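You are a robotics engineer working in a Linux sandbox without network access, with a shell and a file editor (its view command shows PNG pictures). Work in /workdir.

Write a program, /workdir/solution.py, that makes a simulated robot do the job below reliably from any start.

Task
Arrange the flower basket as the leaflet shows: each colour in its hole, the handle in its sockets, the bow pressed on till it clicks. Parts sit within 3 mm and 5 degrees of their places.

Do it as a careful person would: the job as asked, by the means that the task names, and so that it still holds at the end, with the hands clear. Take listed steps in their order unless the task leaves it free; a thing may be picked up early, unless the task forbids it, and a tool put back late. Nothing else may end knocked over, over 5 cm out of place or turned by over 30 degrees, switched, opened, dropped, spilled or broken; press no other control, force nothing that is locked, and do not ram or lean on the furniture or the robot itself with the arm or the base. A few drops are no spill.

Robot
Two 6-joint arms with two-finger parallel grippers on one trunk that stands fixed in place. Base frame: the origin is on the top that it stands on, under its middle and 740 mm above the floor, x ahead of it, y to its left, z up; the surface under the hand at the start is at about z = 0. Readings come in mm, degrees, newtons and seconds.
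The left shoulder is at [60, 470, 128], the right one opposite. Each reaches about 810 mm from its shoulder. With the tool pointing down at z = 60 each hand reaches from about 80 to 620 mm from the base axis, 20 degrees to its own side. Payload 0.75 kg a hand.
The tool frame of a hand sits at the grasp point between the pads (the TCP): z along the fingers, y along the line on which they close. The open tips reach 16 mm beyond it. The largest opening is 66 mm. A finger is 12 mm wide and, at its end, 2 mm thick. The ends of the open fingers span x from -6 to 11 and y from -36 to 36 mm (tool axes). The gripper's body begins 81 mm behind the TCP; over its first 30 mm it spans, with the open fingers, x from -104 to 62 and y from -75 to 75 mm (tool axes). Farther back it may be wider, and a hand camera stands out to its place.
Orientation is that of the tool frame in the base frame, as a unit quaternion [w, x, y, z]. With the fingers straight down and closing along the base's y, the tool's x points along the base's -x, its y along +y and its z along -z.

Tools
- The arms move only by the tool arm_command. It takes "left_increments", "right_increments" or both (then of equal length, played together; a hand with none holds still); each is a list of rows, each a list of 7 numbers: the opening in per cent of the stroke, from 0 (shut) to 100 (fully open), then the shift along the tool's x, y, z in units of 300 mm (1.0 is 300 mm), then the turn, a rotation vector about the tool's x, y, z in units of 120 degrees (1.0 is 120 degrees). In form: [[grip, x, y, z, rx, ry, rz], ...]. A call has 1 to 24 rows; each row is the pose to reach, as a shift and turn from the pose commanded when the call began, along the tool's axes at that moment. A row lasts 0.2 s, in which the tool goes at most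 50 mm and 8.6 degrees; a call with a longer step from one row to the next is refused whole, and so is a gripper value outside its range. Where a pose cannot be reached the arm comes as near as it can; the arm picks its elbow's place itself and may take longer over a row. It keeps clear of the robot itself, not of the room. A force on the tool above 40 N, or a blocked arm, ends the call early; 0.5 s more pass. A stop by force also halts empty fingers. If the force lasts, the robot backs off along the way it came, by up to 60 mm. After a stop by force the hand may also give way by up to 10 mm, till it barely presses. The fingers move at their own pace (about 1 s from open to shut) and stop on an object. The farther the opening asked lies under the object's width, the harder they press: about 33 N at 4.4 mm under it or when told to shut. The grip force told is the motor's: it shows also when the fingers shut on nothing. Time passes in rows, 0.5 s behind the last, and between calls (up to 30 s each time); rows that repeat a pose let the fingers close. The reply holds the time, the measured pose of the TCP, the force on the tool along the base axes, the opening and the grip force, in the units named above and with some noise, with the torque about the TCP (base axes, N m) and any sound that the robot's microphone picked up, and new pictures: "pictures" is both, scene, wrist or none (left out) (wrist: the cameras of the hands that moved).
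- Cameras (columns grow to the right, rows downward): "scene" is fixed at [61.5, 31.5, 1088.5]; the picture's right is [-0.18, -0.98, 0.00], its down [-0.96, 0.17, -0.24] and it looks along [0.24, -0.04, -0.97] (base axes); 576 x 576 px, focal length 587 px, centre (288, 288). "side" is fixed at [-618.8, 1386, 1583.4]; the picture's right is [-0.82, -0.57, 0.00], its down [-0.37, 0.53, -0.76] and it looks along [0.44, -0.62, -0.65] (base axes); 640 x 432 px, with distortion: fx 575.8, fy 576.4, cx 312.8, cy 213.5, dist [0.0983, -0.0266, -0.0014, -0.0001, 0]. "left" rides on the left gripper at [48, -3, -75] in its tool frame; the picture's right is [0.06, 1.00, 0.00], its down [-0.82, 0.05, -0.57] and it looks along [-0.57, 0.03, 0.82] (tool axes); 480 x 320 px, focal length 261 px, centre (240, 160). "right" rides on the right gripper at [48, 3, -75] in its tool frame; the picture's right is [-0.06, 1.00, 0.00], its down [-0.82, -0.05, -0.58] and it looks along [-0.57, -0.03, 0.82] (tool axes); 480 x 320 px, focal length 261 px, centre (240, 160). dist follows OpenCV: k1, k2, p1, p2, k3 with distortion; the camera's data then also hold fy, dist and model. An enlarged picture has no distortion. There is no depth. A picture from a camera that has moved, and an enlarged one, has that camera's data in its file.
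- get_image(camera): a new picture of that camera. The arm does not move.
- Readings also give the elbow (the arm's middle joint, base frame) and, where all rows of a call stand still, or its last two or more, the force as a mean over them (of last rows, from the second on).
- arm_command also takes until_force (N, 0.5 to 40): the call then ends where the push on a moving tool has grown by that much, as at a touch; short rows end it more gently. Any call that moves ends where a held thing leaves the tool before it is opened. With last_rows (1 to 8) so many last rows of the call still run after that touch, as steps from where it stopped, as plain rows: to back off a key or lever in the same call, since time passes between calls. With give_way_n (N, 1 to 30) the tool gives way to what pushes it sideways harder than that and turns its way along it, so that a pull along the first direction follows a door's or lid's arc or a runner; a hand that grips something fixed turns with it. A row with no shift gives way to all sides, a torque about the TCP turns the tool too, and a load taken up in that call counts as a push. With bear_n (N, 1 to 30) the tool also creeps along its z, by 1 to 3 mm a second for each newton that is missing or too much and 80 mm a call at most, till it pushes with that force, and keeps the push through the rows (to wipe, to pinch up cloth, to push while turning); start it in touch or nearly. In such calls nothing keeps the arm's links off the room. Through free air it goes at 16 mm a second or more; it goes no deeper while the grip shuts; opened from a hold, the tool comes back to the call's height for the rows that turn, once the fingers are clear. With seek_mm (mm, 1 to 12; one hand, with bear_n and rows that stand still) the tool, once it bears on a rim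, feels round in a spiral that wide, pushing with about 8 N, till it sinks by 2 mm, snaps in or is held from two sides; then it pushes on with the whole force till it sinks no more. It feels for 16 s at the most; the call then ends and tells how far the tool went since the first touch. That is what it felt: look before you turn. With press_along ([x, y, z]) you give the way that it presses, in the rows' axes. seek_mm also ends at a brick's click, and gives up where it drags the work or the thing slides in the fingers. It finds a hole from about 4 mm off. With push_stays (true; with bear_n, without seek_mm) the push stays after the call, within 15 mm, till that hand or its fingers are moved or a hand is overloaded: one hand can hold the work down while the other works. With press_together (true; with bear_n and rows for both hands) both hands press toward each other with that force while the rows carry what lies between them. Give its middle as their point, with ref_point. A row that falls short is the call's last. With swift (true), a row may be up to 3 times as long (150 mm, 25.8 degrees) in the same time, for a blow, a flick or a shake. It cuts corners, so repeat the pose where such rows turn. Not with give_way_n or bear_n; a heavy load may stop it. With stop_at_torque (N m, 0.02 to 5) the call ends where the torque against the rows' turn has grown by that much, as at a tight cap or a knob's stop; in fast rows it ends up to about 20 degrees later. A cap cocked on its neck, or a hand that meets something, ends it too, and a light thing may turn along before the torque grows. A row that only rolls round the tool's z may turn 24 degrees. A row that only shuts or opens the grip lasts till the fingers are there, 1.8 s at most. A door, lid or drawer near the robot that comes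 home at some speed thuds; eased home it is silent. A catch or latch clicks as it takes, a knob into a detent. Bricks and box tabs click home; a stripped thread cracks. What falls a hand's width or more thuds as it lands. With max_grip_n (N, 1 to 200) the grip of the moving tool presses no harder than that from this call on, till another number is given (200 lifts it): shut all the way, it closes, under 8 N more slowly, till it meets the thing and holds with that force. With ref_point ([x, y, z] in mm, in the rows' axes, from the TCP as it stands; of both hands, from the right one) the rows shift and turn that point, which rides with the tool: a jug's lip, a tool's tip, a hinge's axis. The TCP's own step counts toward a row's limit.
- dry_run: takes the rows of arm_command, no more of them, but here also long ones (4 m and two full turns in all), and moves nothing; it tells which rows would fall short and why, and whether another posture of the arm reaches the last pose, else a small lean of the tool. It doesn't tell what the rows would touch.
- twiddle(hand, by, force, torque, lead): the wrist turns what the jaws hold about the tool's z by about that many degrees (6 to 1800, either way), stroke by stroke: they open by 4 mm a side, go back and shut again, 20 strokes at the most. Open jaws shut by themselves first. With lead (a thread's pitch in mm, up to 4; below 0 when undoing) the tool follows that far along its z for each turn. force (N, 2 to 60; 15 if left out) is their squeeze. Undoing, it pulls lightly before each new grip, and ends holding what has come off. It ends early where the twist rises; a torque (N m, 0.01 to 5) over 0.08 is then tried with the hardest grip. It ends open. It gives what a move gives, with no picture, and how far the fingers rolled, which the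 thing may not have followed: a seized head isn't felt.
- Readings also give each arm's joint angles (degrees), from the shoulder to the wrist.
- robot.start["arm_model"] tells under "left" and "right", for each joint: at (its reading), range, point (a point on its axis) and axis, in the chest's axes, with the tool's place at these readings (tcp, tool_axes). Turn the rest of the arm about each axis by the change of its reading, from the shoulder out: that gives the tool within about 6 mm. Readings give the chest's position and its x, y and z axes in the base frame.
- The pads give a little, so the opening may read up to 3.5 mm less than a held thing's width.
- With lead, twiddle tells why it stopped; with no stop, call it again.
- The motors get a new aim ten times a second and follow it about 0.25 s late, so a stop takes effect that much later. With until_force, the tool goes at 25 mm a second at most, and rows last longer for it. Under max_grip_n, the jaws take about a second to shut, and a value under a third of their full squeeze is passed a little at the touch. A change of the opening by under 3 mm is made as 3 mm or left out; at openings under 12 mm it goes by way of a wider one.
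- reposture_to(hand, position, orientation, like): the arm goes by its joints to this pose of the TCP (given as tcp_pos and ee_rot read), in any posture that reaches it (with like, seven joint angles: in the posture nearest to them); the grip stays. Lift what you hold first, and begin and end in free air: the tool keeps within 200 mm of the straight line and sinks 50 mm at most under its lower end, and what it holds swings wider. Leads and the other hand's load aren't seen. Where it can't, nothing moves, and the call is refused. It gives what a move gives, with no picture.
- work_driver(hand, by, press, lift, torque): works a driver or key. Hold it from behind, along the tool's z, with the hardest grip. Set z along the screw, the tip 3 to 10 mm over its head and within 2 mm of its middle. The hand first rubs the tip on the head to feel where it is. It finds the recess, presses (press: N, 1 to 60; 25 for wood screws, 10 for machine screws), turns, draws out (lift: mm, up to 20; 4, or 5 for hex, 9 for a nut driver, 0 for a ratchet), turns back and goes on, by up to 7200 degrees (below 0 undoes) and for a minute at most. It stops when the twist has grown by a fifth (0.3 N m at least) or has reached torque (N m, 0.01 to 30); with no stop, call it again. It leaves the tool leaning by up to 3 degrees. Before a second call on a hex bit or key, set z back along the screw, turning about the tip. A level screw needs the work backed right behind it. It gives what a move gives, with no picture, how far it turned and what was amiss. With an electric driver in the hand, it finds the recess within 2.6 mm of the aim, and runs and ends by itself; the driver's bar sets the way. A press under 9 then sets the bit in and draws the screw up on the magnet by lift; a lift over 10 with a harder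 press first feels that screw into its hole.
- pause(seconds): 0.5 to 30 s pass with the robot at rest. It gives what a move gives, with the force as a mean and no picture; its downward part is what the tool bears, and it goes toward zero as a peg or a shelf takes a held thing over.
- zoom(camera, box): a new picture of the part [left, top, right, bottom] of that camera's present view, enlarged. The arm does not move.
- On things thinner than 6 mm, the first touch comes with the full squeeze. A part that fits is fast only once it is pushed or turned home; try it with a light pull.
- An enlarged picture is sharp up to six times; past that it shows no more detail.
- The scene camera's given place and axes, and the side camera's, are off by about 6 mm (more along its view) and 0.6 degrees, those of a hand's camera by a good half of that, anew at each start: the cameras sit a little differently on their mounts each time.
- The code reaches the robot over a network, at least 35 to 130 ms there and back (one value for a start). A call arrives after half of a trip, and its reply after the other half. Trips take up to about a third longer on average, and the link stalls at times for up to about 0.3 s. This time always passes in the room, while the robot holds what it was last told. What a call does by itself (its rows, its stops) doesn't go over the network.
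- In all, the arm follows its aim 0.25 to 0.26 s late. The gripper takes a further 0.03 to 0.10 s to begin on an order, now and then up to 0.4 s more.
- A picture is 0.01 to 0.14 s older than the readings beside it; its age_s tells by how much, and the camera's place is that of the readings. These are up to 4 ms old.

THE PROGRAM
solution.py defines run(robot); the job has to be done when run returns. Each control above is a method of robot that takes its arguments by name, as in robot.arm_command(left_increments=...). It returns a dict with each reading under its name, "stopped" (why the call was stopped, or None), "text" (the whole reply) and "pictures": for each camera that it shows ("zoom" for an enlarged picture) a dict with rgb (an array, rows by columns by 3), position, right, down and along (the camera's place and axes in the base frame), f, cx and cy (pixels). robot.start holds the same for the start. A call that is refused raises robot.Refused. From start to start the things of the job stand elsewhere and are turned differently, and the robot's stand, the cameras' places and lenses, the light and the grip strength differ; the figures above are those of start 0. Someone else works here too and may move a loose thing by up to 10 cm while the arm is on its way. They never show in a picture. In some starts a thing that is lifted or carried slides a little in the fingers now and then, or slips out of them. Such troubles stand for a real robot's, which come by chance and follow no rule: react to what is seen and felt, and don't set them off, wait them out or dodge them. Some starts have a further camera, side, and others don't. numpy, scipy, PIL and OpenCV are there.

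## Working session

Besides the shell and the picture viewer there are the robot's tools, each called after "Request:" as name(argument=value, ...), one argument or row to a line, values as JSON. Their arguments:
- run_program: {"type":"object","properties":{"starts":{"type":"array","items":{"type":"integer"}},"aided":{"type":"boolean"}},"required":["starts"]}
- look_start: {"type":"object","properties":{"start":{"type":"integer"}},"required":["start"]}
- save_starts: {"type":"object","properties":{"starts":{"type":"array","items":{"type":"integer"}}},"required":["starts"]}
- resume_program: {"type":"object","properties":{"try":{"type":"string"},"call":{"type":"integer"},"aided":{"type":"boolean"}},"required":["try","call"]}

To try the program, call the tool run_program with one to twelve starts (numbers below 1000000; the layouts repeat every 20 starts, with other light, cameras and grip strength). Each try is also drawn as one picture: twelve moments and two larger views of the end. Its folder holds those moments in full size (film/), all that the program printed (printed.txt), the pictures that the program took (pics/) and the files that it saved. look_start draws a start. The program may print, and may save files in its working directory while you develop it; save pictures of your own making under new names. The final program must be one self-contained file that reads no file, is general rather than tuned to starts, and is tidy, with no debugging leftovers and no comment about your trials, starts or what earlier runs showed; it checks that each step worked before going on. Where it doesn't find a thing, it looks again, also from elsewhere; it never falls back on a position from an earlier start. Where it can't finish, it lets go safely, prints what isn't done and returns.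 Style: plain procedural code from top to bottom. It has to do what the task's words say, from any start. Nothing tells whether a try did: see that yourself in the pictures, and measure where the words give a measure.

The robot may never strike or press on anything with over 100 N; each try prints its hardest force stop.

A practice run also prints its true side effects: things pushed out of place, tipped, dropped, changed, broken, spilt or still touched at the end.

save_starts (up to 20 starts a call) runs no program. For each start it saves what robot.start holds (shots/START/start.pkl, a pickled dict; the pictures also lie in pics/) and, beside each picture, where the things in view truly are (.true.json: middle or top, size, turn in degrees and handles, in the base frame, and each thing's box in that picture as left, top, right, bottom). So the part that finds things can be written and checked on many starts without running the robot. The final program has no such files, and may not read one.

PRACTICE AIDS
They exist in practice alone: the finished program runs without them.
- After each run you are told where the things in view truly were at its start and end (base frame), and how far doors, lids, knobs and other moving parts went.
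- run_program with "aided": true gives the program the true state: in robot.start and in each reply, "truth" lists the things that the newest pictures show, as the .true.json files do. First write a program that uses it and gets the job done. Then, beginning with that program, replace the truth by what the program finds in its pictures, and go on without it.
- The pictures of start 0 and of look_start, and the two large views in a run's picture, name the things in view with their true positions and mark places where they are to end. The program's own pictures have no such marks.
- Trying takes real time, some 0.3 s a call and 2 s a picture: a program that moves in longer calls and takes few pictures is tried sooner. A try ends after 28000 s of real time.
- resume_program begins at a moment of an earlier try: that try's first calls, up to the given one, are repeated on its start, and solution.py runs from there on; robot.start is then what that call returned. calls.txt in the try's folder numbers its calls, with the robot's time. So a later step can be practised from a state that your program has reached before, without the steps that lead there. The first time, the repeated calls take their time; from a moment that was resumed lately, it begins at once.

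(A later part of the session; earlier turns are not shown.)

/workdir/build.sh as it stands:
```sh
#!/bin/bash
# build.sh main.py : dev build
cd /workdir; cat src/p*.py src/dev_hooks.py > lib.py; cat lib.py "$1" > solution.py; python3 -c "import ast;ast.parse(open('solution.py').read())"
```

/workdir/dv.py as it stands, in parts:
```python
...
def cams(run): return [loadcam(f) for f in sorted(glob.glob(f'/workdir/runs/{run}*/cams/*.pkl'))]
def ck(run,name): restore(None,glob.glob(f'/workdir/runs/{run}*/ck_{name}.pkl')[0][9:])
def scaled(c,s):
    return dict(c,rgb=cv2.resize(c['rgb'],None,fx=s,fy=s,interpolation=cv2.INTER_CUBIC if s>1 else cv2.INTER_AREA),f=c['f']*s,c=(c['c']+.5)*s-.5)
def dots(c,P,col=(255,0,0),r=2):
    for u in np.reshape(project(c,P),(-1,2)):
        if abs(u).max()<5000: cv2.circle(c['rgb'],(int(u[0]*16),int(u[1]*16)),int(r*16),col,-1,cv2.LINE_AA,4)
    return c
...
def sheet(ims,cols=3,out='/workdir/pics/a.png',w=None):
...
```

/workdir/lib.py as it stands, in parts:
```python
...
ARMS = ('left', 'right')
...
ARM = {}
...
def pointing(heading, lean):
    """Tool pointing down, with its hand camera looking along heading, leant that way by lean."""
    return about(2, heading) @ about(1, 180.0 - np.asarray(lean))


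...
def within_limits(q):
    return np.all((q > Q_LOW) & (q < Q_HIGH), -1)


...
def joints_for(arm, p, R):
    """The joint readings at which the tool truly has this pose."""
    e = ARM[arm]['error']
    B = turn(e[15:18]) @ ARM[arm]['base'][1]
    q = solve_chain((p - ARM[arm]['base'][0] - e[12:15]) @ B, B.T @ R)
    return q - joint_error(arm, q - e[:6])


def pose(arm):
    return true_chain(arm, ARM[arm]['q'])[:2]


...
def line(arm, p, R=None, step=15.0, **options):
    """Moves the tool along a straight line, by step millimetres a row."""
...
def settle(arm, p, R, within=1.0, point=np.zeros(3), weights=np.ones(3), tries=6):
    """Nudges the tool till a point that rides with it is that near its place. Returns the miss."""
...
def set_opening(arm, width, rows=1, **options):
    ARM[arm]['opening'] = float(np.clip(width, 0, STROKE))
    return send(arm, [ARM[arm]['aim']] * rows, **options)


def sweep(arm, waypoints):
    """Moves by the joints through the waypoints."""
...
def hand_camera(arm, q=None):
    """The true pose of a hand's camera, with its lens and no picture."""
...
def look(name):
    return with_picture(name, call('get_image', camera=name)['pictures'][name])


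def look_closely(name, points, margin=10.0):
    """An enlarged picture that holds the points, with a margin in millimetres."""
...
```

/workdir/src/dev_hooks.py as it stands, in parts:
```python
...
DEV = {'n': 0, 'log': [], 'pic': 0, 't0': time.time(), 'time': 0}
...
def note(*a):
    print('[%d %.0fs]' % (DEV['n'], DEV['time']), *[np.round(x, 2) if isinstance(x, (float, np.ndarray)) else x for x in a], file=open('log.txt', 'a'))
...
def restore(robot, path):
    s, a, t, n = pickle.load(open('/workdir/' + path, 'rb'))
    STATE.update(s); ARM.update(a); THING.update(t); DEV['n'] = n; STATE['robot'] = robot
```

```bash
cd /workdir && cat src/p0_base.py src/p1_motion.py
```

```text
"""Arranges the flower basket as its leaflet shows.

All places are in the board frame: millimetres from the middle of the parts board, at table height.
The grid printed on the board calibrates the scene camera and both arms.
"""
import itertools

import cv2
import numpy as np
from scipy.optimize import least_squares
from scipy.spatial.transform import Rotation

ARMS = ('left', 'right')
SIDE = {'left': 1, 'right': -1}
OTHER = {'left': 'right', 'right': 'left'}
X, Y, Z = np.eye(3)
BOARD_Z = 6.0
BOARD_HALF = (150.0, 400.0)

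STATE = {}
ARM = {}
THING = {}


class Trouble(Exception):
    """A step did not work."""


# ---------------------------------------------------------------- geometry

def unit(v):
    v = np.asarray(v, float)
    return v / np.maximum(np.linalg.norm(v, axis=-1, keepdims=True), 1e-9)


def norm(v):
    return np.linalg.norm(v, axis=-1)


def turn(v):
    """Rotation matrix of a rotation vector in degrees."""
    return Rotation.from_rotvec(np.radians(v)).as_matrix()


def turn_of(R):
    return np.degrees(Rotation.from_matrix(R).as_rotvec())


def about(axis, deg):
    """Rotation matrices about the x (0), y (1) or z (2) axis."""
    c, s = np.cos(np.radians(deg)), np.sin(np.radians(deg))
    R = np.zeros(np.shape(deg) + (3, 3))
    i, j = (axis + 1) % 3, (axis + 2) % 3
    R[..., axis, axis] = 1
    R[..., i, i] = R[..., j, j] = c
    R[..., j, i], R[..., i, j] = s, -s
    return R


def angle(a, b):
    return np.degrees(np.arccos(np.clip((unit(a) * unit(b)).sum(-1), -1, 1)))


def swing(a, b):
    """The shortest rotation that takes direction a to direction b."""
    return turn(unit(np.cross(a, b)) * angle(a, b))


def tool_axes(z, y):
    """Tool orientation with the fingers along z, closing as nearly along y as can be."""
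    z = unit(z)
    x = unit(np.cross(y, z))
    return np.stack([x, np.cross(z, x), z], -1)


def pointing(heading, lean):
    """Tool pointing down, with its hand camera looking along heading, leant that way by lean."""
    return about(2, heading) @ about(1, 180.0 - np.asarray(lean))


def from_quat(q):
    return Rotation.from_quat([q[1], q[2], q[3], q[0]]).as_matrix()


def to_quat(R):
    return np.roll(Rotation.from_matrix(R).as_quat(), 1).tolist()


# ---------------------------------------------------------------- arm kinematics

UPPER, FORE, HAND = 305.85, 300.0, 199.75
BEND = 11.227
Q_LOW = np.array([-150.0, -85, 27, -150, 14, -168])
Q_HIGH = np.array([150.0, 62, 165, 150, 119, 168])
# Errors of an arm: joint zeros, camera place and turn, base place and turn, sag under weight.
ERROR_SIZE = np.array([1, 1, 1, 3, 3, 3, 3.5, 3.5, 3.5, .4, .4, .4, 20, 20, 3, .3, .3, 1.5, .08, .15, .4])


def chain(q):
    """Tool pose, joint points and joint axes, from the shoulder, for joint angles q."""
    q = np.asarray(q, float)
    A = about(2, q[..., 0])
    elbow = (A @ about(1, q[..., 1] + BEND))[..., 2] * UPPER
    B = A @ about(1, q[..., 1] + q[..., 2] - 90)
    wrist = elbow + B[..., 0] * FORE
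    C = B @ about(0, q[..., 3])
    R = C @ about(1, q[..., 4]) @ about(0, q[..., 5]) @ about(1, 90.0)
    points = np.stack([0 * elbow, 0 * elbow, elbow, wrist, wrist, wrist], -2)
    axes = np.stack([A[..., 2], A[..., 1], A[..., 1], B[..., 0], C[..., 1], R[..., 2]], -2)
    return wrist + R[..., 2] * HAND, R, points, axes


def solve_chain(p, R):
    w = p - R[..., 2] * HAND
    d = norm(w)
    at_shoulder = np.arccos(np.clip((UPPER ** 2 + d ** 2 - FORE ** 2) / (2 * UPPER * d), -1, 1))
    at_elbow = np.arccos(np.clip((UPPER ** 2 + FORE ** 2 - d ** 2) / (2 * UPPER * FORE), -1, 1))
    q0 = np.degrees(np.arctan2(w[..., 1], w[..., 0]))
    q1 = np.degrees(np.arctan2(norm(w[..., :2]), w[..., 2]) - at_shoulder) - BEND
    q2 = 180 - np.degrees(at_elbow) + BEND
    M = np.swapaxes(about(2, q0) @ about(1, q1 + q2 - 90), -1, -2) @ R @ about(1, -90.0)
    wrist = [np.arctan2(M[..., 1, 0], -M[..., 2, 0]), np.arccos(np.clip(M[..., 0, 0], -1, 1)),
             np.arctan2(M[..., 0, 1], M[..., 0, 2])]
    return np.stack([q0, q1, q2, *np.degrees(wrist)], -1)


def within_limits(q):
    return np.all((q > Q_LOW) & (q < Q_HIGH), -1)


def weight_torque(q):
    _, R, P, A = chain(q)
    masses = [(P[..., 2, :] / 2, 0.8, 2), ((P[..., 2, :] + P[..., 3, :]) / 2, 0.7, 3),
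              (P[..., 3, :] + 90 * R[..., 2] - 10 * R[..., 0], 0.7, 6)]
    torque = np.zeros(np.shape(q))
    for centre, mass, joints in masses:
        torque[..., :joints] += (np.cross(centre[..., None, :] - P, -mass * Z) * A).sum(-1)[..., :joints]
    return torque / 100


def joint_error(arm, q):
    e = ARM[arm]['error']
    return e[:6] + weight_torque(q) * [0, e[18], e[19], e[20], e[20], 0]


def true_chain(arm, q):
    """As chain, in the board frame and with the arm's calibrated errors."""
    e = ARM[arm]['error']
    p, R, P, A = chain(q + joint_error(arm, q))
    B = turn(e[15:18]) @ ARM[arm]['base'][1]
    base = ARM[arm]['base'][0] + e[12:15]
    return p @ B.T + base, B @ R, P @ B.T + base, A @ B.T


def joints_for(arm, p, R):
    """The joint readings at which the tool truly has this pose."""
    e = ARM[arm]['error']
    B = turn(e[15:18]) @ ARM[arm]['base'][1]
    q = solve_chain((p - ARM[arm]['base'][0] - e[12:15]) @ B, B.T @ R)
    return q - joint_error(arm, q - e[:6])


def pose(arm):
    return true_chain(arm, ARM[arm]['q'])[:2]


def read_joints(arm, reply):
    """Joint angles that agree best with all the readings."""
    s = SIDE[arm]
    told = np.array(reply[arm + '_joint angles'])[[0, 1, 3, 4, 5, 6]] * [-s, 1, 1, -s, 1, -s]
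    p, R, P, A = chain(told)
    shoulder = ARM[arm]['shoulder']
    to_tool = np.radians(np.cross(A, p - P)).T
    to_elbow = np.radians(np.cross(A, P[2] - P)).T * [1, 1, 0, 0, 0, 0]
    M = np.vstack([to_tool / 0.1, A.T / 0.06, to_elbow / 0.15, np.eye(6) / 0.05])
    b = np.r_[(reply[arm + '_tcp_pos'] - shoulder - p) / 0.1, turn_of(from_quat(reply[arm + '_ee_rot']) @ R.T) / 0.06,
              (reply[arm + '_elbow'] - shoulder - P[2]) / 0.15, np.zeros(6)]
    return told + np.linalg.lstsq(M, b, rcond=None)[0]


# ---------------------------------------------------------------- moving

STROKE = 66.0
SAG = np.array([0, 0.165, 0.2, 0.6, 0.2, 0])
FRICTION = np.array([0.3, 0.42, 0.5, 0.22, 0.15, 0.3])
FRICTION_BY_LOAD = np.array([0, 0.05, 0, 0, 0, 0])


def call(name, **arguments):
    reply = getattr(STATE['robot'], name)(**arguments)
    take_readings(reply)
    return reply


def take_readings(reply):
    for arm in ARMS:
        if reply.get(arm + '_tcp_pos') is not None:
            ARM[arm].update(q=read_joints(arm, reply), width=reply[arm + '_grip_width'],
                            force=np.array(reply[arm + '_force']))


def start_arms(robot):
    STATE['robot'] = robot
    start = robot.start
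    for arm in ARMS:
        shoulder = np.array(start['arm_model'][arm]['point'][1]) + [0, 0, round(start['chest position'][2])]
        R = from_quat(start[arm + '_ee_rot'])
        cam = camera(start['pictures'][arm])
        ARM[arm] = {'shoulder': shoulder, 'base': (shoulder, np.eye(3)), 'error': np.zeros(len(ERROR_SIZE)),
                    'mount': (R.T @ (cam['p'] - start[arm + '_tcp_pos']), R.T @ cam['R']), 'lens': (cam['f'], cam['c']),
                    'views': [], 'slack': np.zeros((2, 6)), 'opening': STROKE, 'load': None, 'aim': None}
    take_readings(start)


def lead(arm, q, way):
    """How far the soft joints' command must lie beyond q for them to arrive there, moving that way."""
    torque = weight_torque(q)
    slack = ARM[arm]['slack']
    learnt = slack[0] * (1 - way) / 2 + slack[1] * (1 + way) / 2
    return -SAG * torque + way * (FRICTION + FRICTION_BY_LOAD * abs(torque)) + learnt


def reset_aim(arm, q=None):
    """Gives the arm an absolute command, so that its commanded pose is known."""
    q = ARM[arm]['q'] if q is None else q
    aim = q + lead(arm, q, 0)
    p, R = chain(aim)[:2]
    call('reposture_to', hand=arm, position=(p + ARM[arm]['shoulder']).tolist(), orientation=to_quat(R))
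    ARM[arm]['aim'] = aim


def send(arm, aims, **options):
    """Plays commanded joint angles as rows. Returns the last reply."""
    state = ARM[arm]
    for first in range(0, len(aims), 24):
        part = np.array(aims[first:first + 24])
        p0, R0 = chain(state['aim'])[:2]
        p, R = chain(part)[:2]
        grip = np.full((len(part), 1), 100 * state['opening'] / STROKE)
        rows = np.hstack([grip, (p - p0) @ R0 / 300, turn_of(R0.T @ R) / 120])
        reply = call('arm_command', **{arm + '_increments': rows.tolist()}, **options)
        state['aim'] = part[-1]
        state['sound'] = state.get('sound', '') + sounds_in(reply)
        if reply['stopped']:
            state['aim'] = state['q'] + lead(arm, state['q'], 0)
            state['aim_lost'] = True
            break
    return reply


def sounds_in(reply):
    return ' '.join(line for line in reply['text'].lower().splitlines() if 'sound' in line or 'heard' in line)


def follow(arm, path, learn=True, **options):
    """Follows joint readings, one a row, making up for sag and friction. True if nothing stopped it."""
    state = ARM[arm]
    path = np.vstack([state['q'], path])
    index = np.arange(1, len(path))
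    span = path[np.minimum(index + 1, len(path) - 1)] - path[np.maximum(index - 2, 0)]
    way = np.tanh(span / 0.04)
    aims = [state['aim']]
    for aim in path[1:] + lead(arm, path[1:], way):
        (p0, p1), (R0, R1) = chain([aims[-1], aim])[:2]
        steps = int(max(norm(p1 - p0) / 46, norm(turn_of(R0.T @ R1)) / 8.2)) + 1
        aims += list(np.linspace(aims[-1], aim, steps + 1)[1:])
    reply = send(arm, aims[1:], **options)
    if learn and not reply['stopped']:
        miss = np.clip(path[-1] - state['q'], -0.4, 0.4) * 0.35 * (abs(way[-1]) > 0.7)
        state['slack'] = np.clip(state['slack'] + miss * [way[-1] < 0, way[-1] > 0], -0.6, 0.6)
    return not reply['stopped']


def eased(count):
    """Fractions of a way in count full steps, with shorter ones at its end."""
    steps = np.ones(int(np.ceil(count)) or 1)
    if count > 1.5:
        steps = np.r_[0.6, steps[1:], 0.45, 0.2]
    return np.cumsum(steps) / steps.sum()


def line(arm, p, R=None, step=15.0, **options):
    """Moves the tool along a straight line, by step millimetres a row."""
    p0, R0 = pose(arm)
    spin = turn_of(R0.T @ R) if R is not None else np.zeros(3)
    t = eased(max(norm(p - p0) / step, norm(spin) / 5))[:, None]
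    path = joints_for(arm, p0 + t * (p - p0), R0 @ turn(t * spin))
    if np.any(path < Q_LOW - 6) or np.any(path > Q_HIGH + 6):
        raise Trouble('a straight move lies out of reach')
    return follow(arm, path, **options)


def settle(arm, p, R, within=1.0, point=np.zeros(3), weights=np.ones(3), tries=6):
    """Nudges the tool till a point that rides with it is that near its place. Returns the miss."""
    for attempt in range(tries + 1):
        p1, R1 = pose(arm)
        miss = p + R @ point - p1 - R1 @ point
        spin = turn_of(R @ R1.T)
        if attempt == tries or (norm(miss * weights) < within and norm(spin) < 1.2):
            return norm(miss * weights)
        _, _, P, A = true_chain(arm, ARM[arm]['q'])
        M = np.vstack([np.radians(np.cross(A, p1 + R1 @ point - P)).T * weights[:, None], A.T * 0.7])
        b = np.r_[miss * weights, spin * 0.7]
        best = (np.inf, None)
        for count in range(1, 7):
            for used in map(list, itertools.combinations(range(6), count)):
                step = np.zeros(6)
                step[used] = np.linalg.solve(M[:, used].T @ M[:, used] + 0.3 * np.eye(count), M[:, used].T @ b)
                cost = norm(M @ step - b) ** 2 + 0.3 * step @ step + 0.15 * count
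                best = min(best, (cost, step), key=lambda c: c[0])
        if not follow(arm, [ARM[arm]['q'] + best[1]]):
            return np.inf


def set_opening(arm, width, rows=1, **options):
    ARM[arm]['opening'] = float(np.clip(width, 0, STROKE))
    return send(arm, [ARM[arm]['aim']] * rows, **options)


def sweep(arm, waypoints):
    """Moves by the joints through the waypoints."""
    corners = np.vstack([ARM[arm]['q'], waypoints])
    dense = np.vstack([np.linspace(a, b, 40) for a, b in zip(corners, corners[1:])])
    p, R = chain(dense)[:2]
    cost = np.maximum(norm(np.diff(p, axis=0)) / 36, norm(turn_of(np.swapaxes(R[:-1], 1, 2) @ R[1:])) / 7)
    cost = np.r_[0, np.cumsum(np.maximum(cost, abs(np.diff(dense, axis=0)).max(1) / 9) + 1e-9)]
    t = eased(cost[-1]) * cost[-1]
    return follow(arm, np.column_stack([np.interp(t, cost, column) for column in dense.T]))
```

```bash
cd /workdir && cat src/p2_camera.py src/dev_hooks.py dv.py
```

```text
# ---------------------------------------------------------------- cameras

def camera(picture):
    u, _, v = np.linalg.svd(np.column_stack([picture['right'], picture['down'], picture['along']]))
    return {'p': np.array(picture['position'], float), 'R': u @ v, 'f': float(picture['f']),
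            'c': np.array([picture['cx'], picture['cy']], float) - 0.5, 'rgb': np.asarray(picture['rgb'])}


def project(cam, points):
    local = (np.asarray(points, float) - cam['p']) @ cam['R']
    return cam['c'] + cam['f'] * local[..., :2] / np.maximum(local[..., 2:], 1e-3)


def rays(cam, uv):
    d = (np.asarray(uv, float) - cam['c']) / cam['f']
    return np.concatenate([d, np.ones_like(d[..., :1])], -1) @ cam['R'].T


def on_level(cam, uv, z):
    d = rays(cam, uv)
    return cam['p'] + d * ((z - cam['p'][2]) / np.minimum(d[..., 2:], -1e-3))


def pixel_grid(cam):
    rows, columns = cam['rgb'].shape[:2]
    return np.stack(np.meshgrid(np.arange(columns), np.arange(rows)), -1).astype(float)


def in_picture(cam, uv, margin=1):
    return np.all((uv >= margin) & (uv <= np.array(cam['rgb'].shape[1::-1]) - 1 - margin), -1)


def sample(image, uv):
    flat = np.asarray(uv, np.float32).reshape(-1, 2)
    count = len(flat)
    flat = np.vstack([flat, np.zeros((-count % 512, 2), np.float32)]).reshape(-1, 512, 2)
    values = cv2.remap(image, flat, None, cv2.INTER_LINEAR, borderMode=cv2.BORDER_REPLICATE)
    return values.reshape((-1,) + image.shape[2:])[:count].reshape(np.shape(uv)[:-1] + image.shape[2:])


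def disk(size):
    return cv2.getStructuringElement(cv2.MORPH_ELLIPSE, (int(size) | 1, int(size) | 1))


def hand_camera(arm, q=None):
    """The true pose of a hand's camera, with its lens and no picture."""
    state = ARM[arm]
    p, R = true_chain(arm, state['q'] if q is None else q)[:2]
    e = state['error']
    return {'p': p + R @ (state['mount'][0] + e[6:9]), 'R': R @ turn(e[9:12]) @ state['mount'][1],
            'f': state['lens'][0], 'c': state['lens'][1], 'name': arm, 'tool': (p, R), 'width': state['width']}


def placed_camera(name):
    return STATE['scene'] if name == 'scene' else hand_camera(name)


def with_picture(name, picture):
    seen = camera(picture)
    return dict(placed_camera(name), f=seen['f'], c=seen['c'], rgb=seen['rgb'])


def look(name):
    return with_picture(name, call('get_image', camera=name)['pictures'][name])


def look_closely(name, points, margin=10.0):
    """An enlarged picture that holds the points, with a margin in millimetres."""
    cam = placed_camera(name)
    size = 2 * cam['c'] + 1
    points = np.reshape(points, (-1, 3))
    uv = project(cam, points) + 0.5
    pad = (margin * cam['f'] / np.maximum((points - cam['p']) @ cam['R'][:, 2], 20))[:, None]
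    low, high = np.clip((uv - pad).min(0), 0, size), np.clip((uv + pad).max(0), 0, size)
    half = size / 2 * np.clip(((high - low) / size).max(), 1 / 6, 1)
    middle = np.clip((low + high) / 2, half, size - half)
    box = np.round(np.r_[middle - half, middle + half]).astype(int).tolist()
    return with_picture(name, call('zoom', camera=name, box=box)['pictures']['zoom'])


# ---------------------------------------------------------------- calibration by the board's grid

def tints(rgb):
    """Warmth and greenness of each pixel, whatever its brightness."""
    r, g, b = np.moveaxis(np.log(np.asarray(rgb, np.float32) + 4), -1, 0)
    return np.stack([r - b, g - (r + b) / 2], -1)


def grid_points(cam, margin=30):
    """Pixels on the thin bright lines of the board, and their weights."""
    ground = on_level(cam, pixel_grid(cam), BOARD_Z)
    distance = norm(ground - cam['p'])
    inside = (abs(ground[..., 0]) < 135 + margin) & (abs(ground[..., 1]) < 385 + margin)
    inside &= 20 * cam['f'] * (cam['p'][2] - BOARD_Z) / distance ** 2 > 7
    if inside.sum() < 2000:
        return np.zeros((0, 2)), np.zeros(0)
    width = cam['f'] / np.median(distance[inside]) * 0.5
    size = int(2 * np.ceil(1.5 + width) + 1)
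    smooth = cv2.medianBlur(cam['rgb'], size + 2)
    light = np.log(smooth.astype(np.float32).mean(-1) + 4)
    tint = tints(smooth)
    grey = (tint[..., 0] < 0.3) & (tint[..., 0] > -0.65) & (abs(tint[..., 1]) < 0.14) & (light > 3.6) & (light < 5.4)
    usable = inside & (cv2.erode(grey.astype(np.uint8), disk(5)) > 0)
    usable &= cv2.morphologyEx(light, cv2.MORPH_GRADIENT, disk(size + 2)) < 0.16
    if usable.sum() < 1000:
        return np.zeros((0, 2)), np.zeros(0)
    ridge = cv2.GaussianBlur(np.log(cam['rgb'].astype(np.float32).mean(-1) + 4) - light, (0, 0), max(0.6, width / 2))
    ridge -= 0.5 * cv2.blur(ridge, (2 * size + 1, 2 * size + 1))
    noise = 1.48 * np.median(abs(ridge[usable] - np.median(ridge[usable])))
    v, u = np.nonzero(usable & (ridge > max(0.02, 2.8 * noise)))
    keep = slice(None, None, len(u) // 6000 + 1)
    return np.column_stack([u, v])[keep].astype(float), np.minimum(ridge[v, u], 0.12)[keep]


def grid_fit(cam, uv, weight, widths=(3, 2, 1.5, 1, 0.7, 0.7, 0.7)):
    """Moves a camera till the points lie on grid lines. Returns it, its information and a score."""
    p, R = cam['p'], cam['R']
    local = rays(dict(cam, R=np.eye(3)), uv)
    damping = np.diag([1 / 25] * 3 + [1 / np.radians(2) ** 2] * 3)
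    each = np.arange(len(uv))
    for width in widths:
        d = local @ R.T
        depth = (BOARD_Z - p[2]) / np.minimum(d[:, 2], -1e-3)
        reach = d * depth[:, None]
        ground = p + reach
        slope = np.concatenate([np.tile(np.eye(2), (len(d), 1, 1)), -(d[:, :2] / d[:, 2:])[..., None]], -1)
        size = np.hypot(norm((slope @ R)[..., :2]) * depth[:, None] / cam['f'], 0.3)
        off = ((ground[:, :2] + [0, 10]) % 20 - 10) / size
        nearer = abs(off).argmin(1)
        off, slope = off[each, nearer], slope[each, nearer] / size[each, nearer, None]
        J = np.hstack([slope, np.cross(reach, slope)])
        on_grid = (abs(ground[:, 0]) < 131.5) & (abs(ground[:, 1]) < 381.5)
        weighted = J.T * (1.25 * on_grid * weight / (1 + (off / width) ** 2) ** 2)
        information = weighted @ J
        step = np.linalg.solve(information + damping, -weighted @ off)
        p, R = p + step[:3], turn(np.degrees(step[3:])) @ R
    score = np.average(np.exp(-off ** 2 / 2) - np.minimum(0.9, size.sum(1) / 8), weights=weight * on_grid + 1e-9)
    return dict(cam, p=p, R=R), information, score


def grid_search(cam, uv, weight, degrees, millimetres):
    """As grid_fit, for a camera that may be off by this much. It may end whole squares off."""
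    ground = on_level(cam, uv, BOARD_Z)
    distance = norm(ground - cam['p'])
    spread = norm(ground - np.median(ground[distance <= np.percentile(distance, 70)], 0))
    order = np.argsort(spread)
    core = order[:max(300, (spread < 80).sum())]
    core = core[::len(core) // 600 + 1]
    d = rays(cam, uv[core])
    steps = np.arange(-(degrees // 1.5), degrees // 1.5 + 1) * 1.5
    height = cam['p'][2] - BOARD_Z
    count = millimetres // (0.025 * height)
    heights = height * (1 + 0.025 * np.arange(-count, count + 1))
    found = []
    for a, b in itertools.product(steps, steps):
        turns = about(2, steps) @ turn([a, b, 0])
        e = d @ np.swapaxes(turns, 1, 2)
        waves = np.exp(-0.1j * np.pi * heights[:, None, None, None] * e[..., :2] / e[..., 2:])
        sums = np.einsum('hknj,n->hkj', waves, weight[core])
        strength = np.sqrt(abs(sums)).sum(-1)
        i, k = np.unravel_index(strength.argmax(), strength.shape)
        xy = [10, 0] - np.angle(sums[i, k]) * 10 / np.pi
        xy += 20 * np.round((cam['p'][:2] - xy) / 20)
        found.append((strength[i, k], dict(cam, p=np.r_[xy, heights[i] + BOARD_Z], R=turns[k] @ cam['R'])))
    fits = []
    for _, fit in sorted(found, key=lambda f: -f[0])[:4]:
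        for radius in (90, 140):
            near = order[:max(300, (spread < radius).sum())]
            fit = grid_fit(fit, uv[near], weight[near], (3, 2, 1.5))[0]
        fits.append(grid_fit(fit, uv, weight))
    return max(fits, key=lambda f: f[2])


def outline_contrast(cam, tint, gap=4.0):
    """How sharply the tint changes across each of the board's two pairs of edges, as this camera would see them."""
    scores = []
    for axis in (0, 1):
        along = np.arange(-BOARD_HALF[1 - axis], BOARD_HALF[1 - axis], 4.0)
        total = 0.0
        for sign in (-1, 1):
            points = np.zeros((2, len(along), 3))
            points[..., 1 - axis] = along
            points[0, :, axis], points[0, :, 2] = sign * (BOARD_HALF[axis] - gap), BOARD_Z
            points[1, :, axis] = sign * (BOARD_HALF[axis] + gap)
            uv = project(cam, points)
            inner, outer = sample(tint, uv)
            seen = in_picture(cam, uv).all(0) & (inner[:, 0] < 0.3)
            total += np.clip(outer[:, 0] - inner[:, 0], -0.4, 0.4)[seen].sum()
        scores.append(total)
    return np.array(scores)


def count_squares(cam):
    """Shifts a camera by whole grid squares till the board's outline fits. Returns it and the weaker contrast."""
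    tint = tints(cv2.GaussianBlur(cam['rgb'], (0, 0), 0.7))
    shifts = [np.array([i, j, 0]) for i in range(-60, 61, 20) for j in range(-60, 61, 20)]
    scores = np.array([outline_contrast(dict(cam, p=cam['p'] + shift), tint) for shift in shifts])
    best = scores.sum(1).argmax()
    return dict(cam, p=cam['p'] + shifts[best]), scores[best].min()


def find_board(cam):
    """The board's middle and turn in the base frame, from a whole picture of the scene camera."""
    tint = tints(cv2.GaussianBlur(cam['rgb'], (0, 0), 0.7))[..., 0]
    xs, ys = np.arange(-50, 750, 2.0), np.arange(-720, 720, 2.0)
    plane = np.stack([*np.meshgrid(xs, ys, indexing='ij'), np.full((len(xs), len(ys)), 3.0)], -1)
    best = (-np.inf, None, None)
    for yaw in np.arange(-10, 10.1, 1.0):
        uv = project(cam, plane @ about(2, yaw).T)
        flat = sample(tint, uv)
        seen = in_picture(cam, uv)
        score = 0
        for axis, length in ((0, (401, 1)), (1, (1, 151))):
            rise = np.clip(np.roll(flat, -3, axis) - np.roll(flat, 3, axis), -0.4, 0.4) * seen
            rise = cv2.boxFilter(rise.astype(np.float32), -1, length, normalize=False, borderType=cv2.BORDER_CONSTANT)
            half = int(BOARD_HALF[axis] / 2)
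            score = score + (np.roll(rise, -half, axis) - np.roll(rise, half, axis)) * (1 + axis)
        score = cv2.blur(score, (3, 3))[100:300, 220:500]
        i, j = np.unravel_index(score.argmax(), score.shape)
        if score[i, j] > best[0]:
            best = (score[i, j], about(2, yaw) @ [xs[100 + i], ys[220 + j], 0], yaw)
    if best[0] < 100:
        raise Trouble('the parts board was not found')
    return best[1], best[2]


def calibrate_scene():
    """Places the scene camera and, roughly, the arms in the board frame."""
    cam = camera(call('get_image', camera='scene')['pictures']['scene'])
    middle, yaw = find_board(cam)
    B = about(2, -yaw)
    for arm in ARMS:
        ARM[arm]['base'] = (B @ (ARM[arm]['shoulder'] - middle), B)
    STATE['pole'] = B @ -middle
    STATE['scene'] = cam = dict(cam, p=B @ (cam['p'] - middle), R=B @ cam['R'], name='scene')
    views = [look_closely('scene', corners_of([0, y, BOARD_Z], [140, 140, 0]), 0) for y in (-270, 0, 270)]
    points = [grid_points(view, 10) for view in views]
    uv = np.vstack([(p[0] - view['c']) * views[0]['f'] / view['f'] + views[0]['c'] for p, view in zip(points, views)])
    if len(uv) > 500:
        fit, _, score = grid_search(views[0], uv, np.concatenate([p[1] for p in points]), 1.5, 30)
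        if score > 0.3:
            STATE['scene'] = count_squares(dict(cam, p=fit['p'], R=fit['R']))[0]
    STATE['grey'] = np.median(sample(cam['rgb'], project(STATE['scene'], [
        [x, y, BOARD_Z] for x in range(-140, 141, 10) for y in range(-390, 391, 10)])), 0)


def corners_of(middle, half):
    return np.asarray(middle, float) + np.array(list(itertools.product((-1, 1), repeat=3))) * half


def view_terms(arm, view):
    """By how much a measured camera pose differs from the arm's model, and how the errors would move it."""
    q, p, R, _ = view
    cam = hand_camera(arm, q)
    _, tool, P, A = true_chain(arm, q)

    def spins(axes, points):
        return np.radians(np.hstack([np.cross(axes, cam['p'] - points), axes]))

    def shifts(axes):
        return np.hstack([axes, 0 * axes])

    joints = spins(A, P)
    sag = joints * weight_torque(q)[:, None]
    J = np.vstack([joints, shifts(tool.T), spins(tool.T, cam['p']), shifts(np.eye(3)), spins(np.eye(3), P[0]),
                   sag[1], sag[2], sag[3] + sag[4]]).T
    return np.r_[p - cam['p'], np.radians(turn_of(R @ cam['R'].T))], J


def fit_arm(arm, rounds=1):
    """Fits the arm's errors to all its views; later views count for more."""
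    state = ARM[arm]
    for _ in range(rounds):
        H = np.diag(1 / ERROR_SIZE ** 2)
        g = -H @ state['error']
        for age, view in enumerate(reversed(state['views'])):
            miss, J = view_terms(arm, view)
            weight = view[3] / (1 + miss @ view[3] @ miss / (30 if rounds == 1 else 1e4)) * (0.25 + 0.75 * 0.8 ** age)
            H += J.T @ weight @ J
            g += J.T @ weight @ miss
        state['error'] = state['error'] + np.linalg.solve(H, g)
    state['spread'] = np.linalg.inv(H)


def learn_from(cam):
    """Adds a hand's picture of the grid to its arm's calibration. True if the picture was of use."""
    arm = cam['name']
    state = ARM[arm]
    first = not state['views']
    uv, weight = grid_points(cam, 60 if first else 10)
    if len(uv) < 400:
        return False
    if first:
        fit = grid_search(cam, uv, weight, 10.5, 20)[0]
        fit, contrast = count_squares(fit)
        if contrast < 3:
            return False
        fit, information, score = grid_fit(fit, uv, weight)
    elif len(state['views']) < 5:
        fit, information, score = grid_search(cam, uv, weight, 3, 8)
        shift = 20 * np.round((cam['p'] - fit['p']) / 20) * [1, 1, 0]
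        fit, information, score = grid_fit(dict(fit, p=fit['p'] + shift), uv, weight, (1, 0.7, 0.7))
    else:
        fit, information, score = grid_fit(cam, uv, weight)
    if score < 0.35:
        return False
    doubt = np.linalg.inv(16 * information + 1e-6 * np.eye(6)) + np.diag([0.2 ** 2] * 3 + [np.radians(0.05) ** 2] * 3)
    view = (state['q'].copy(), fit['p'], fit['R'], np.linalg.inv(doubt))
    if len(state['views']) >= 5:
        miss, J = view_terms(arm, view)
        if miss @ np.linalg.solve(doubt + J @ state['spread'] @ J.T, miss) > 250:
            return False
    state['views'] = state['views'][:12] + state['views'][12:][-25:] + [view]
    fit_arm(arm, 3 if len(state['views']) <= 5 else 1)
    return True


def look_by_hand(arm):
    """A whole picture of a hand's camera, which also keeps the calibration fresh."""
    cam = look(arm)
    learn_from(cam)
    return dict(hand_camera(arm), rgb=cam['rgb'])


def calibrate_arm(arm):
    """Shows the hand's camera the board from many postures, high above all things."""
    s = SIDE[arm]
    corner_views = [(-20, 300, 235, -10, -10), (-40, 330, 245, 10, -15), (20, 300, 240, 50, -10), (40, 290, 235, 110, -10)]
    further_views = [(-30, 250, 235, -45, -20), (-70, 130, 225, -80, -5), (-50, 60, 225, -60, 15), (-80, 150, 225, -10, -10),
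                     (0, 200, 235, -140, -15), (30, 300, 240, -160, 0), (0, 320, 240, -90, -25), (-20, 260, 235, 0, -20),
                     (-20, 230, 235, 60, -10), (-50, 330, 240, 10, 0)]
    for views in (corner_views, further_views):
        for x, y, z, heading, lean in views:
            q = joints_for(arm, np.array([x, s * y, z]), pointing(s * heading, lean))
            if not within_limits(q):
                continue
            sweep(arm, [q])
            if learn_from(look(arm)) and views is corner_views:
                break
        if not ARM[arm]['views']:
            raise Trouble('the ' + arm + ' hand does not see the board')
    if len(ARM[arm]['views']) < 5:
        raise Trouble('the ' + arm + ' arm could not be calibrated')


PARK = np.array([12.0, -24, 104, 0, 85, 0])


def park_joints(arm):
    return PARK * [SIDE[arm], 1, 1, 1, 1, 1]


def clear_the_view():
    """Lifts both hands and swings them out beside the board."""
    for arm in ARMS:
        p, R = chain(ARM[arm]['q'])[:2]
        high = solve_chain(p * [0.93, 0.93, 0] + Z * max(p[2], 140), R)
        reset_aim(arm, high)
        sweep(arm, [park_joints(arm)])


import pickle, time, os, traceback
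DEV = {'n': 0, 'log': [], 'pic': 0, 't0': time.time(), 'time': 0}
np.set_printoptions(precision=2, suppress=True, linewidth=200)
_call = call
def call(name, **kw):
    r = _call(name, **kw)
    DEV['n'] += 1
    DEV['time'] = r.get('time_s') or DEV['time']
    DEV['last'] = r
    if r.get('truth'): DEV['truth'] = r['truth']
    if r.get('stopped'): note('STOPPED', r['stopped'])
    extra = [l for l in r['text'].splitlines() if not l.startswith(('time_s', 'left_', 'right_', 'chest', 'pictures', 'truth', 'taken', 'head pan')) and 'joints allow' not in l]
    if extra and name != 'zoom': note('text:', ' | '.join(extra)[:400])
    return r
_with_picture = with_picture
def with_picture(name, picture):
    cam = _with_picture(name, picture)
    os.makedirs('cams', exist_ok=True)
    DEV['pic'] = cam['id'] = DEV['n']
    ok, buf = cv2.imencode('.png', cam['rgb'][..., ::-1], [cv2.IMWRITE_PNG_COMPRESSION, 1])
    pickle.dump(dict(cam, rgb=buf, tag=DEV.get('tag', '')), open('cams/%04d.pkl' % DEV['n'], 'wb'))
    return cam
def note(*a):
    print('[%d %.0fs]' % (DEV['n'], DEV['time']), *[np.round(x, 2) if isinstance(x, (float, np.ndarray)) else x for x in a], file=open('log.txt', 'a'))
def checkpoint(name):
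    note('CHECKPOINT', name, 'real %.0fs' % (time.time() - DEV['t0']))
    pickle.dump(({k: v for k, v in STATE.items() if k != 'robot'}, ARM, THING, DEV['n']), open('ck_%s.pkl' % name, 'wb'))
def restore(robot, path):
    s, a, t, n = pickle.load(open('/workdir/' + path, 'rb'))
    STATE.update(s); ARM.update(a); THING.update(t); DEV['n'] = n; STATE['robot'] = robot
from lib import *
import glob, json
from PIL import Image
def loadcam(f):
    c=pickle.load(open(f,'rb')); c['rgb']=np.ascontiguousarray(cv2.imdecode(c['rgb'],1)[...,::-1]); return c
def cam_of(run,n): return loadcam(glob.glob(f'/workdir/runs/{run}*/cams/%04d.pkl'%n)[0])
def cams(run): return [loadcam(f) for f in sorted(glob.glob(f'/workdir/runs/{run}*/cams/*.pkl'))]
def ck(run,name): restore(None,glob.glob(f'/workdir/runs/{run}*/ck_{name}.pkl')[0][9:])
def scaled(c,s):
    return dict(c,rgb=cv2.resize(c['rgb'],None,fx=s,fy=s,interpolation=cv2.INTER_CUBIC if s>1 else cv2.INTER_AREA),f=c['f']*s,c=(c['c']+.5)*s-.5)
def dots(c,P,col=(255,0,0),r=2):
    for u in np.reshape(project(c,P),(-1,2)):
        if abs(u).max()<5000: cv2.circle(c['rgb'],(int(u[0]*16),int(u[1]*16)),int(r*16),col,-1,cv2.LINE_AA,4)
    return c
def poly(c,P,col=(255,0,0),closed=False):
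    cv2.polylines(c['rgb'],[np.clip(project(c,P)*16,-1e6,1e6).astype(np.int32)],closed,col,1,cv2.LINE_AA,4); return c
def label(im,t):
    cv2.putText(im,str(t),(3,14),0,.5,(0,0,0),3);cv2.putText(im,str(t),(3,14),0,.5,(255,255,0),1); return im
def sheet(ims,cols=3,out='/workdir/pics/a.png',w=None):
    ims=[label(i['rgb'].copy(),'%s %s'%(i.get('id',''),i.get('tag',''))) if isinstance(i,dict) else i for i in ims]
    if w: ims=[cv2.resize(i,(w,int(i.shape[0]*w/i.shape[1])),interpolation=cv2.INTER_AREA) for i in ims]
    w=max(i.shape[1] for i in ims); rows=[]
    for k in range(0,len(ims),cols):
        h=max(i.shape[0] for i in ims[k:k+cols]); R=np.zeros((h,w*cols,3),np.uint8)
        for j,i in enumerate(ims[k:k+cols]): R[:i.shape[0],j*w:j*w+i.shape[1]]=i
        rows.append(R)
    Image.fromarray(np.vstack(rows)).save(out)
```

View /workdir/start0/pics/000_scene.png

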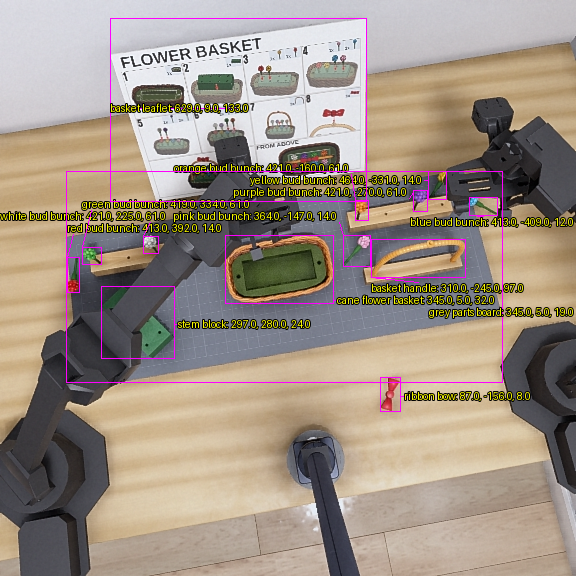

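View /workdir/start0/pics/000_side.png

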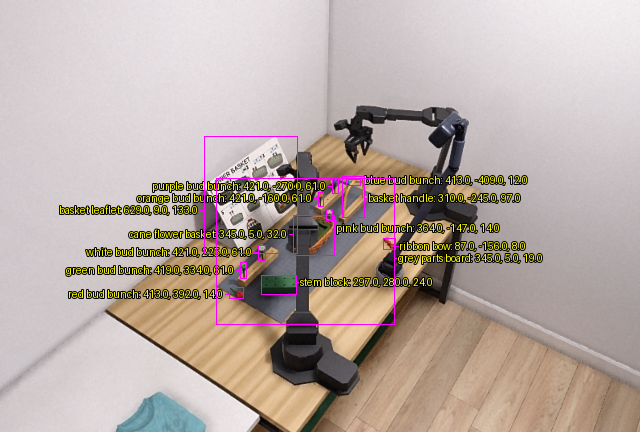

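```bash
cd /workdir && cat > t5.py <<'E'
from dv import *
ims=[]
for run in ('006_start7','006_start6','006_start19'):
    ck(run,'cal')
    cs=cams(run)
    for arm in ARMS:
        c=[c for c in cs if c['name']==arm][-1]
        c=dict(hand_camera(arm),rgb=c['rgb'],id=c['id'],tag=run)
        p,R=c['tool']
        c=scaled(c,1.3)
        P=[p+R@[x,y,16] for x in(-6,6) for y in (-33,33)]+[p]
        dots(c,P); ims.append(c)
        print(run,arm,ARM[arm]['error'][6:12])
sheet(ims,2)
E
python3 t5.py; cat shots/7/pics/000_scene.true.json | head -c 3000
```

```text
006_start7 left [-3.8   1.41  1.31 -0.14 -0.05 -0.01]
006_start7 right [-5.63  0.11  2.96  0.15  0.48 -0.06]
006_start6 left [ 0.62  5.02 -4.81  0.07 -0.17 -0.11]
006_start6 right [-2.54 -0.57  7.91 -0.08  0.41 -0.02]
006_start19 left [ 3.81 -0.3  -3.29 -0.06 -0.14 -0.05]
006_start19 right [-2.67  2.66 -0.23  0.04 -0.05  0.01]
{"time_s": 0.0, "things": [{"name": "stem block", "centre": [277.0, 265.0, 24.0], "size": [130.0, 56.0, 36.0], "yaw": 103.0, "tilt": 0, "foot_top_z": [6.0, 42.0], "box": [390, 329, 459, 370]}, {"name": "red bud bunch", "centre": [383.0, 261.0, 14.0], "size": [24.0, 24.0, 74.0], "yaw": -174.0, "tilt": 80, "foot_top_z": [-4.0, 32.0], "box": [384, 387, 418, 404]}, {"name": "yellow bud bunch", "centre": [464.0, -381.0, 14.0], "size": [24.0, 24.0, 74.0], "yaw": -94.0, "tilt": 81, "foot_top_z": [-7.0, 34.0], "box": [108, 279, 129, 308]}, {"name": "blue bud bunch", "centre": [389.0, -375.0, 13.0], "size": [24.0, 24.0, 74.0], "yaw": -150.0, "tilt": 79, "foot_top_z": [-8.0, 35.0], "box": [122, 258, 153, 269]}, {"name": "pink bud bunch", "centre": [382.0, -101.0, 16.0], "size": [24.0, 24.0, 74.0], "yaw": -96.0, "tilt": 87, "foot_top_z": [-3.0, 35.0], "box": [238, 303, 258, 332]}, {"name": "white bud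 bunch", "centre": [421.0, 225.0, 61.0], "size": [24.0, 24.0, 102.0], "yaw": -90.0, "tilt": 1, "foot_top_z": [10.0, 112.0], "box": [379, 398, 392, 410]}, {"name": "purple bud bunch", "centre": [421.0, -270.0, 61.0], "size": [24.0, 24.0, 102.0], "yaw": -90.0, "tilt": 1, "foot_top_z": [10.0, 112.0], "box": [157, 287, 171, 298]}, {"name": "green bud bunch", "centre": [419.0, 334.0, 61.0], "size": [24.0, 24.0, 102.0], "yaw": -90.0, "tilt": 2, "foot_top_z": [10.0, 112.0], "box": [428, 422, 444, 435]}, {"name": "orange bud bunch", "centre": [421.0, -160.0, 61.0], "size": [24.0, 24.0, 102.0], "yaw": -90.0, "tilt": 1, "foot_top_z": [10.0, 112.0], "box": [205, 311, 217, 322]}, {"name": "basket handle", "centre": [310.0, -245.0, 97.0], "size": [163.0, 12.0, 172.0], "yaw": -90.0, "tilt": 0, "foot_top_z": [11.0, 183.0], "box": [166, 229, 238, 276]}, {"name": "ribbon bow", "centre": [151.0, -243.0, 8.0], "size": [57.0, 22.0, 16.0], "yaw": -116.0, "tilt": 0, "foot_top_z": [0.0, 16.0], "box": [229, 188, 251, 212]}, {"name": "cane flower basket", "centre": [345.0, 5.0, 32.0], "size": [194.0, 111.0, 51.0], "yaw": -90.0, "tilt": 0, "foot_top_z": [6.0, 57.0], "box": [253, 285, 349, 360]}, {"name": "grey parts board", "centre": [345.0, 5.0, 19.0], "size": [800.0, 300.0, 38.0], "yaw": -90.0, "tilt": 0, "foot_top_z": [0.0, 38.0], "box": [106, 192, 496, 475]}]}
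```

View /workdir/pics/a.png

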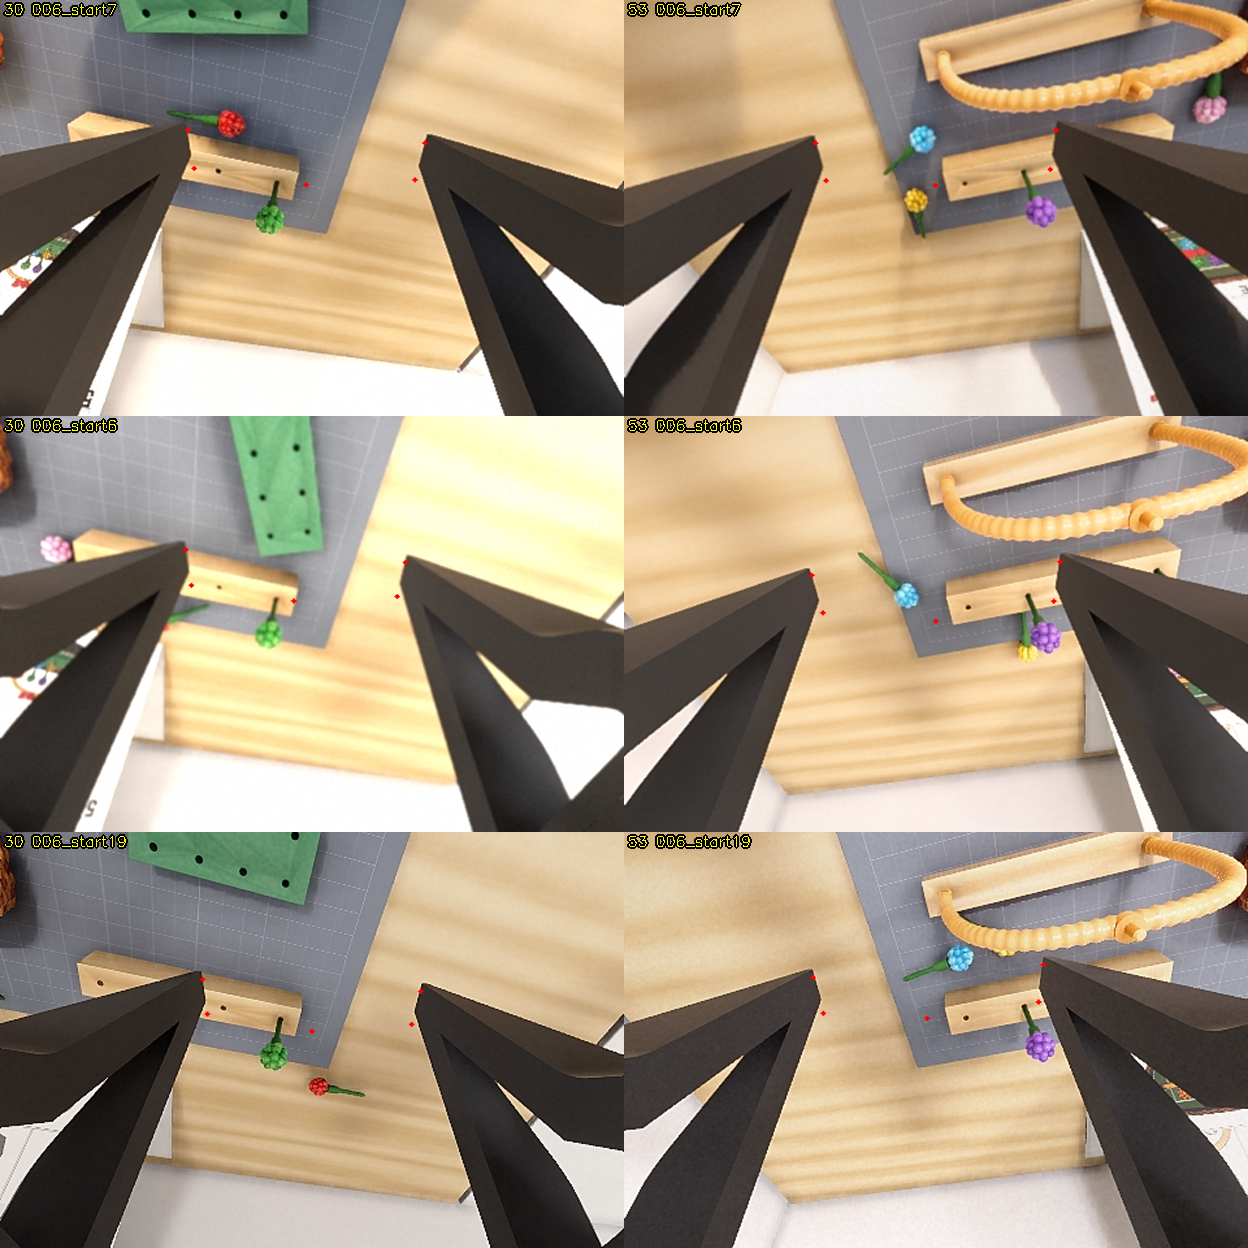

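```bash
cd /workdir && cat > e2.py <<'E'
def goto(arm,p,R):
    q=joints_for(arm,np.array(p,float),R)
    if not within_limits(q): note('LIMIT',arm,q); return False
    sweep(arm,[q]); note(arm,'miss',pose(arm)[0]-p); return True
def run(robot):
    restore(robot,'runs/006_start7/ck_cal.pkl')
    goto('left',[-130,330,260],pointing(-60,30))
    goto('left',[-120,150,200],pointing(-90,55))
    goto('right',[-120,-200,260],pointing(0,0))
    for h in (0,90,180-30):
        goto('right',[-120,-70,190],pointing(h,0))
        for w in (66,20):
            set_opening('right',w,3)
            DEV['tag']='h%d w%d'%(h,w)
            c=look('left')
            p,R=pose('right')
            pickle.dump((p,R,ARM['right']['width']),open('tool_%d.pkl'%DEV['n'],'wb'))
            look_closely('left',[p+R@[0,0,-30]],55)
            pickle.dump((p,R,ARM['right']['width']),open('tool_%d.pkl'%DEV['n'],'wb'))
    set_opening('right',66,3)
    # accuracy tests
    rng=np.random.default_rng(0)
    for k in range(6):
        p=np.array([-20,-30,200.])+rng.uniform(-20,20,3); R=pointing(60,20)
        goto('right',p+Z*25,R)
        line('right',p,R,step=8); m0=pose('right')[0]-p
        n=DEV['n']; m=settle('right',p,R,0.6)
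        note('line miss',m0,'settled',m,'calls',DEV['n']-n)
        line('right',p-Z*25,R,step=3); note('descend miss',pose('right')[0]-p+Z*25)
E
./build.sh e2.py
```

```text
(no output)
```

Request:
resume_program(
  try="006_start7",
  call=54,
)

```text
start 7: the program ran to its end; ended at 163 s after 68 calls; force stops 0; side effects: none; picture: runs/007_start7/film.png
truly, at the start (base frame, mm): stem block middle [277.0, 265.0, 24.0], turned 103.0 degrees; red bud bunch middle [383.0, 261.0, 14.0], turned -174.0 degrees; yellow bud bunch middle [464.0, -381.0, 14.0], turned -94.0 degrees; blue bud bunch middle [389.0, -375.0, 13.0], turned -150.0 degrees; pink bud bunch middle [382.0, -101.0, 16.0], turned -96.0 degrees; white bud bunch middle [421.0, 225.0, 61.0], turned -90.0 degrees; purple bud bunch middle [421.0, -270.0, 61.0], turned -90.0 degrees; green bud bunch middle [419.0, 334.0, 61.0], turned -90.0 degrees; orange bud bunch middle [421.0, -160.0, 61.0], turned -90.0 degrees; basket handle middle [310.0, -245.0, 97.0], turned -90.0 degrees; ribbon bow middle [151.0, -243.0, 8.0], turned -116.0 degrees; cane flower basket middle [345.0, 5.0, 32.0], turned -90.0 degrees; grey parts board middle [345.0, 5.0, 19.0], turned -90.0 degrees
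truly, at the end (base frame, mm): stem block middle [277.0, 265.0, 24.0], turned 103.0 degrees; red bud bunch middle [383.0, 261.0, 14.0], turned -174.0 degrees; yellow bud bunch middle [464.0, -381.0, 14.0], turned -94.0 degrees; blue bud bunch middle [389.0, -375.0, 13.0], turned -150.0 degrees; pink bud bunch middle [382.0, -101.0, 16.0], turned -96.0 degrees; white bud bunch middle [421.0, 225.0, 61.0], turned -90.0 degrees; purple bud bunch middle [421.0, -270.0, 61.0], turned -90.0 degrees; green bud bunch middle [419.0, 334.0, 61.0], turned -90.0 degrees; orange bud bunch middle [421.0, -160.0, 61.0], turned -90.0 degrees; basket handle middle [310.0, -245.0, 97.0], turned -90.0 degrees; ribbon bow middle [151.0, -243.0, 8.0], turned -116.0 degrees; cane flower basket middle [345.0, 5.0, 32.0], turned -90.0 degrees; grey parts board middle [345.0, 5.0, 19.0], turned -90.0 degrees; basket leaflet middle [630.0, 5.0, 133.0], turned -90.0 degrees
```

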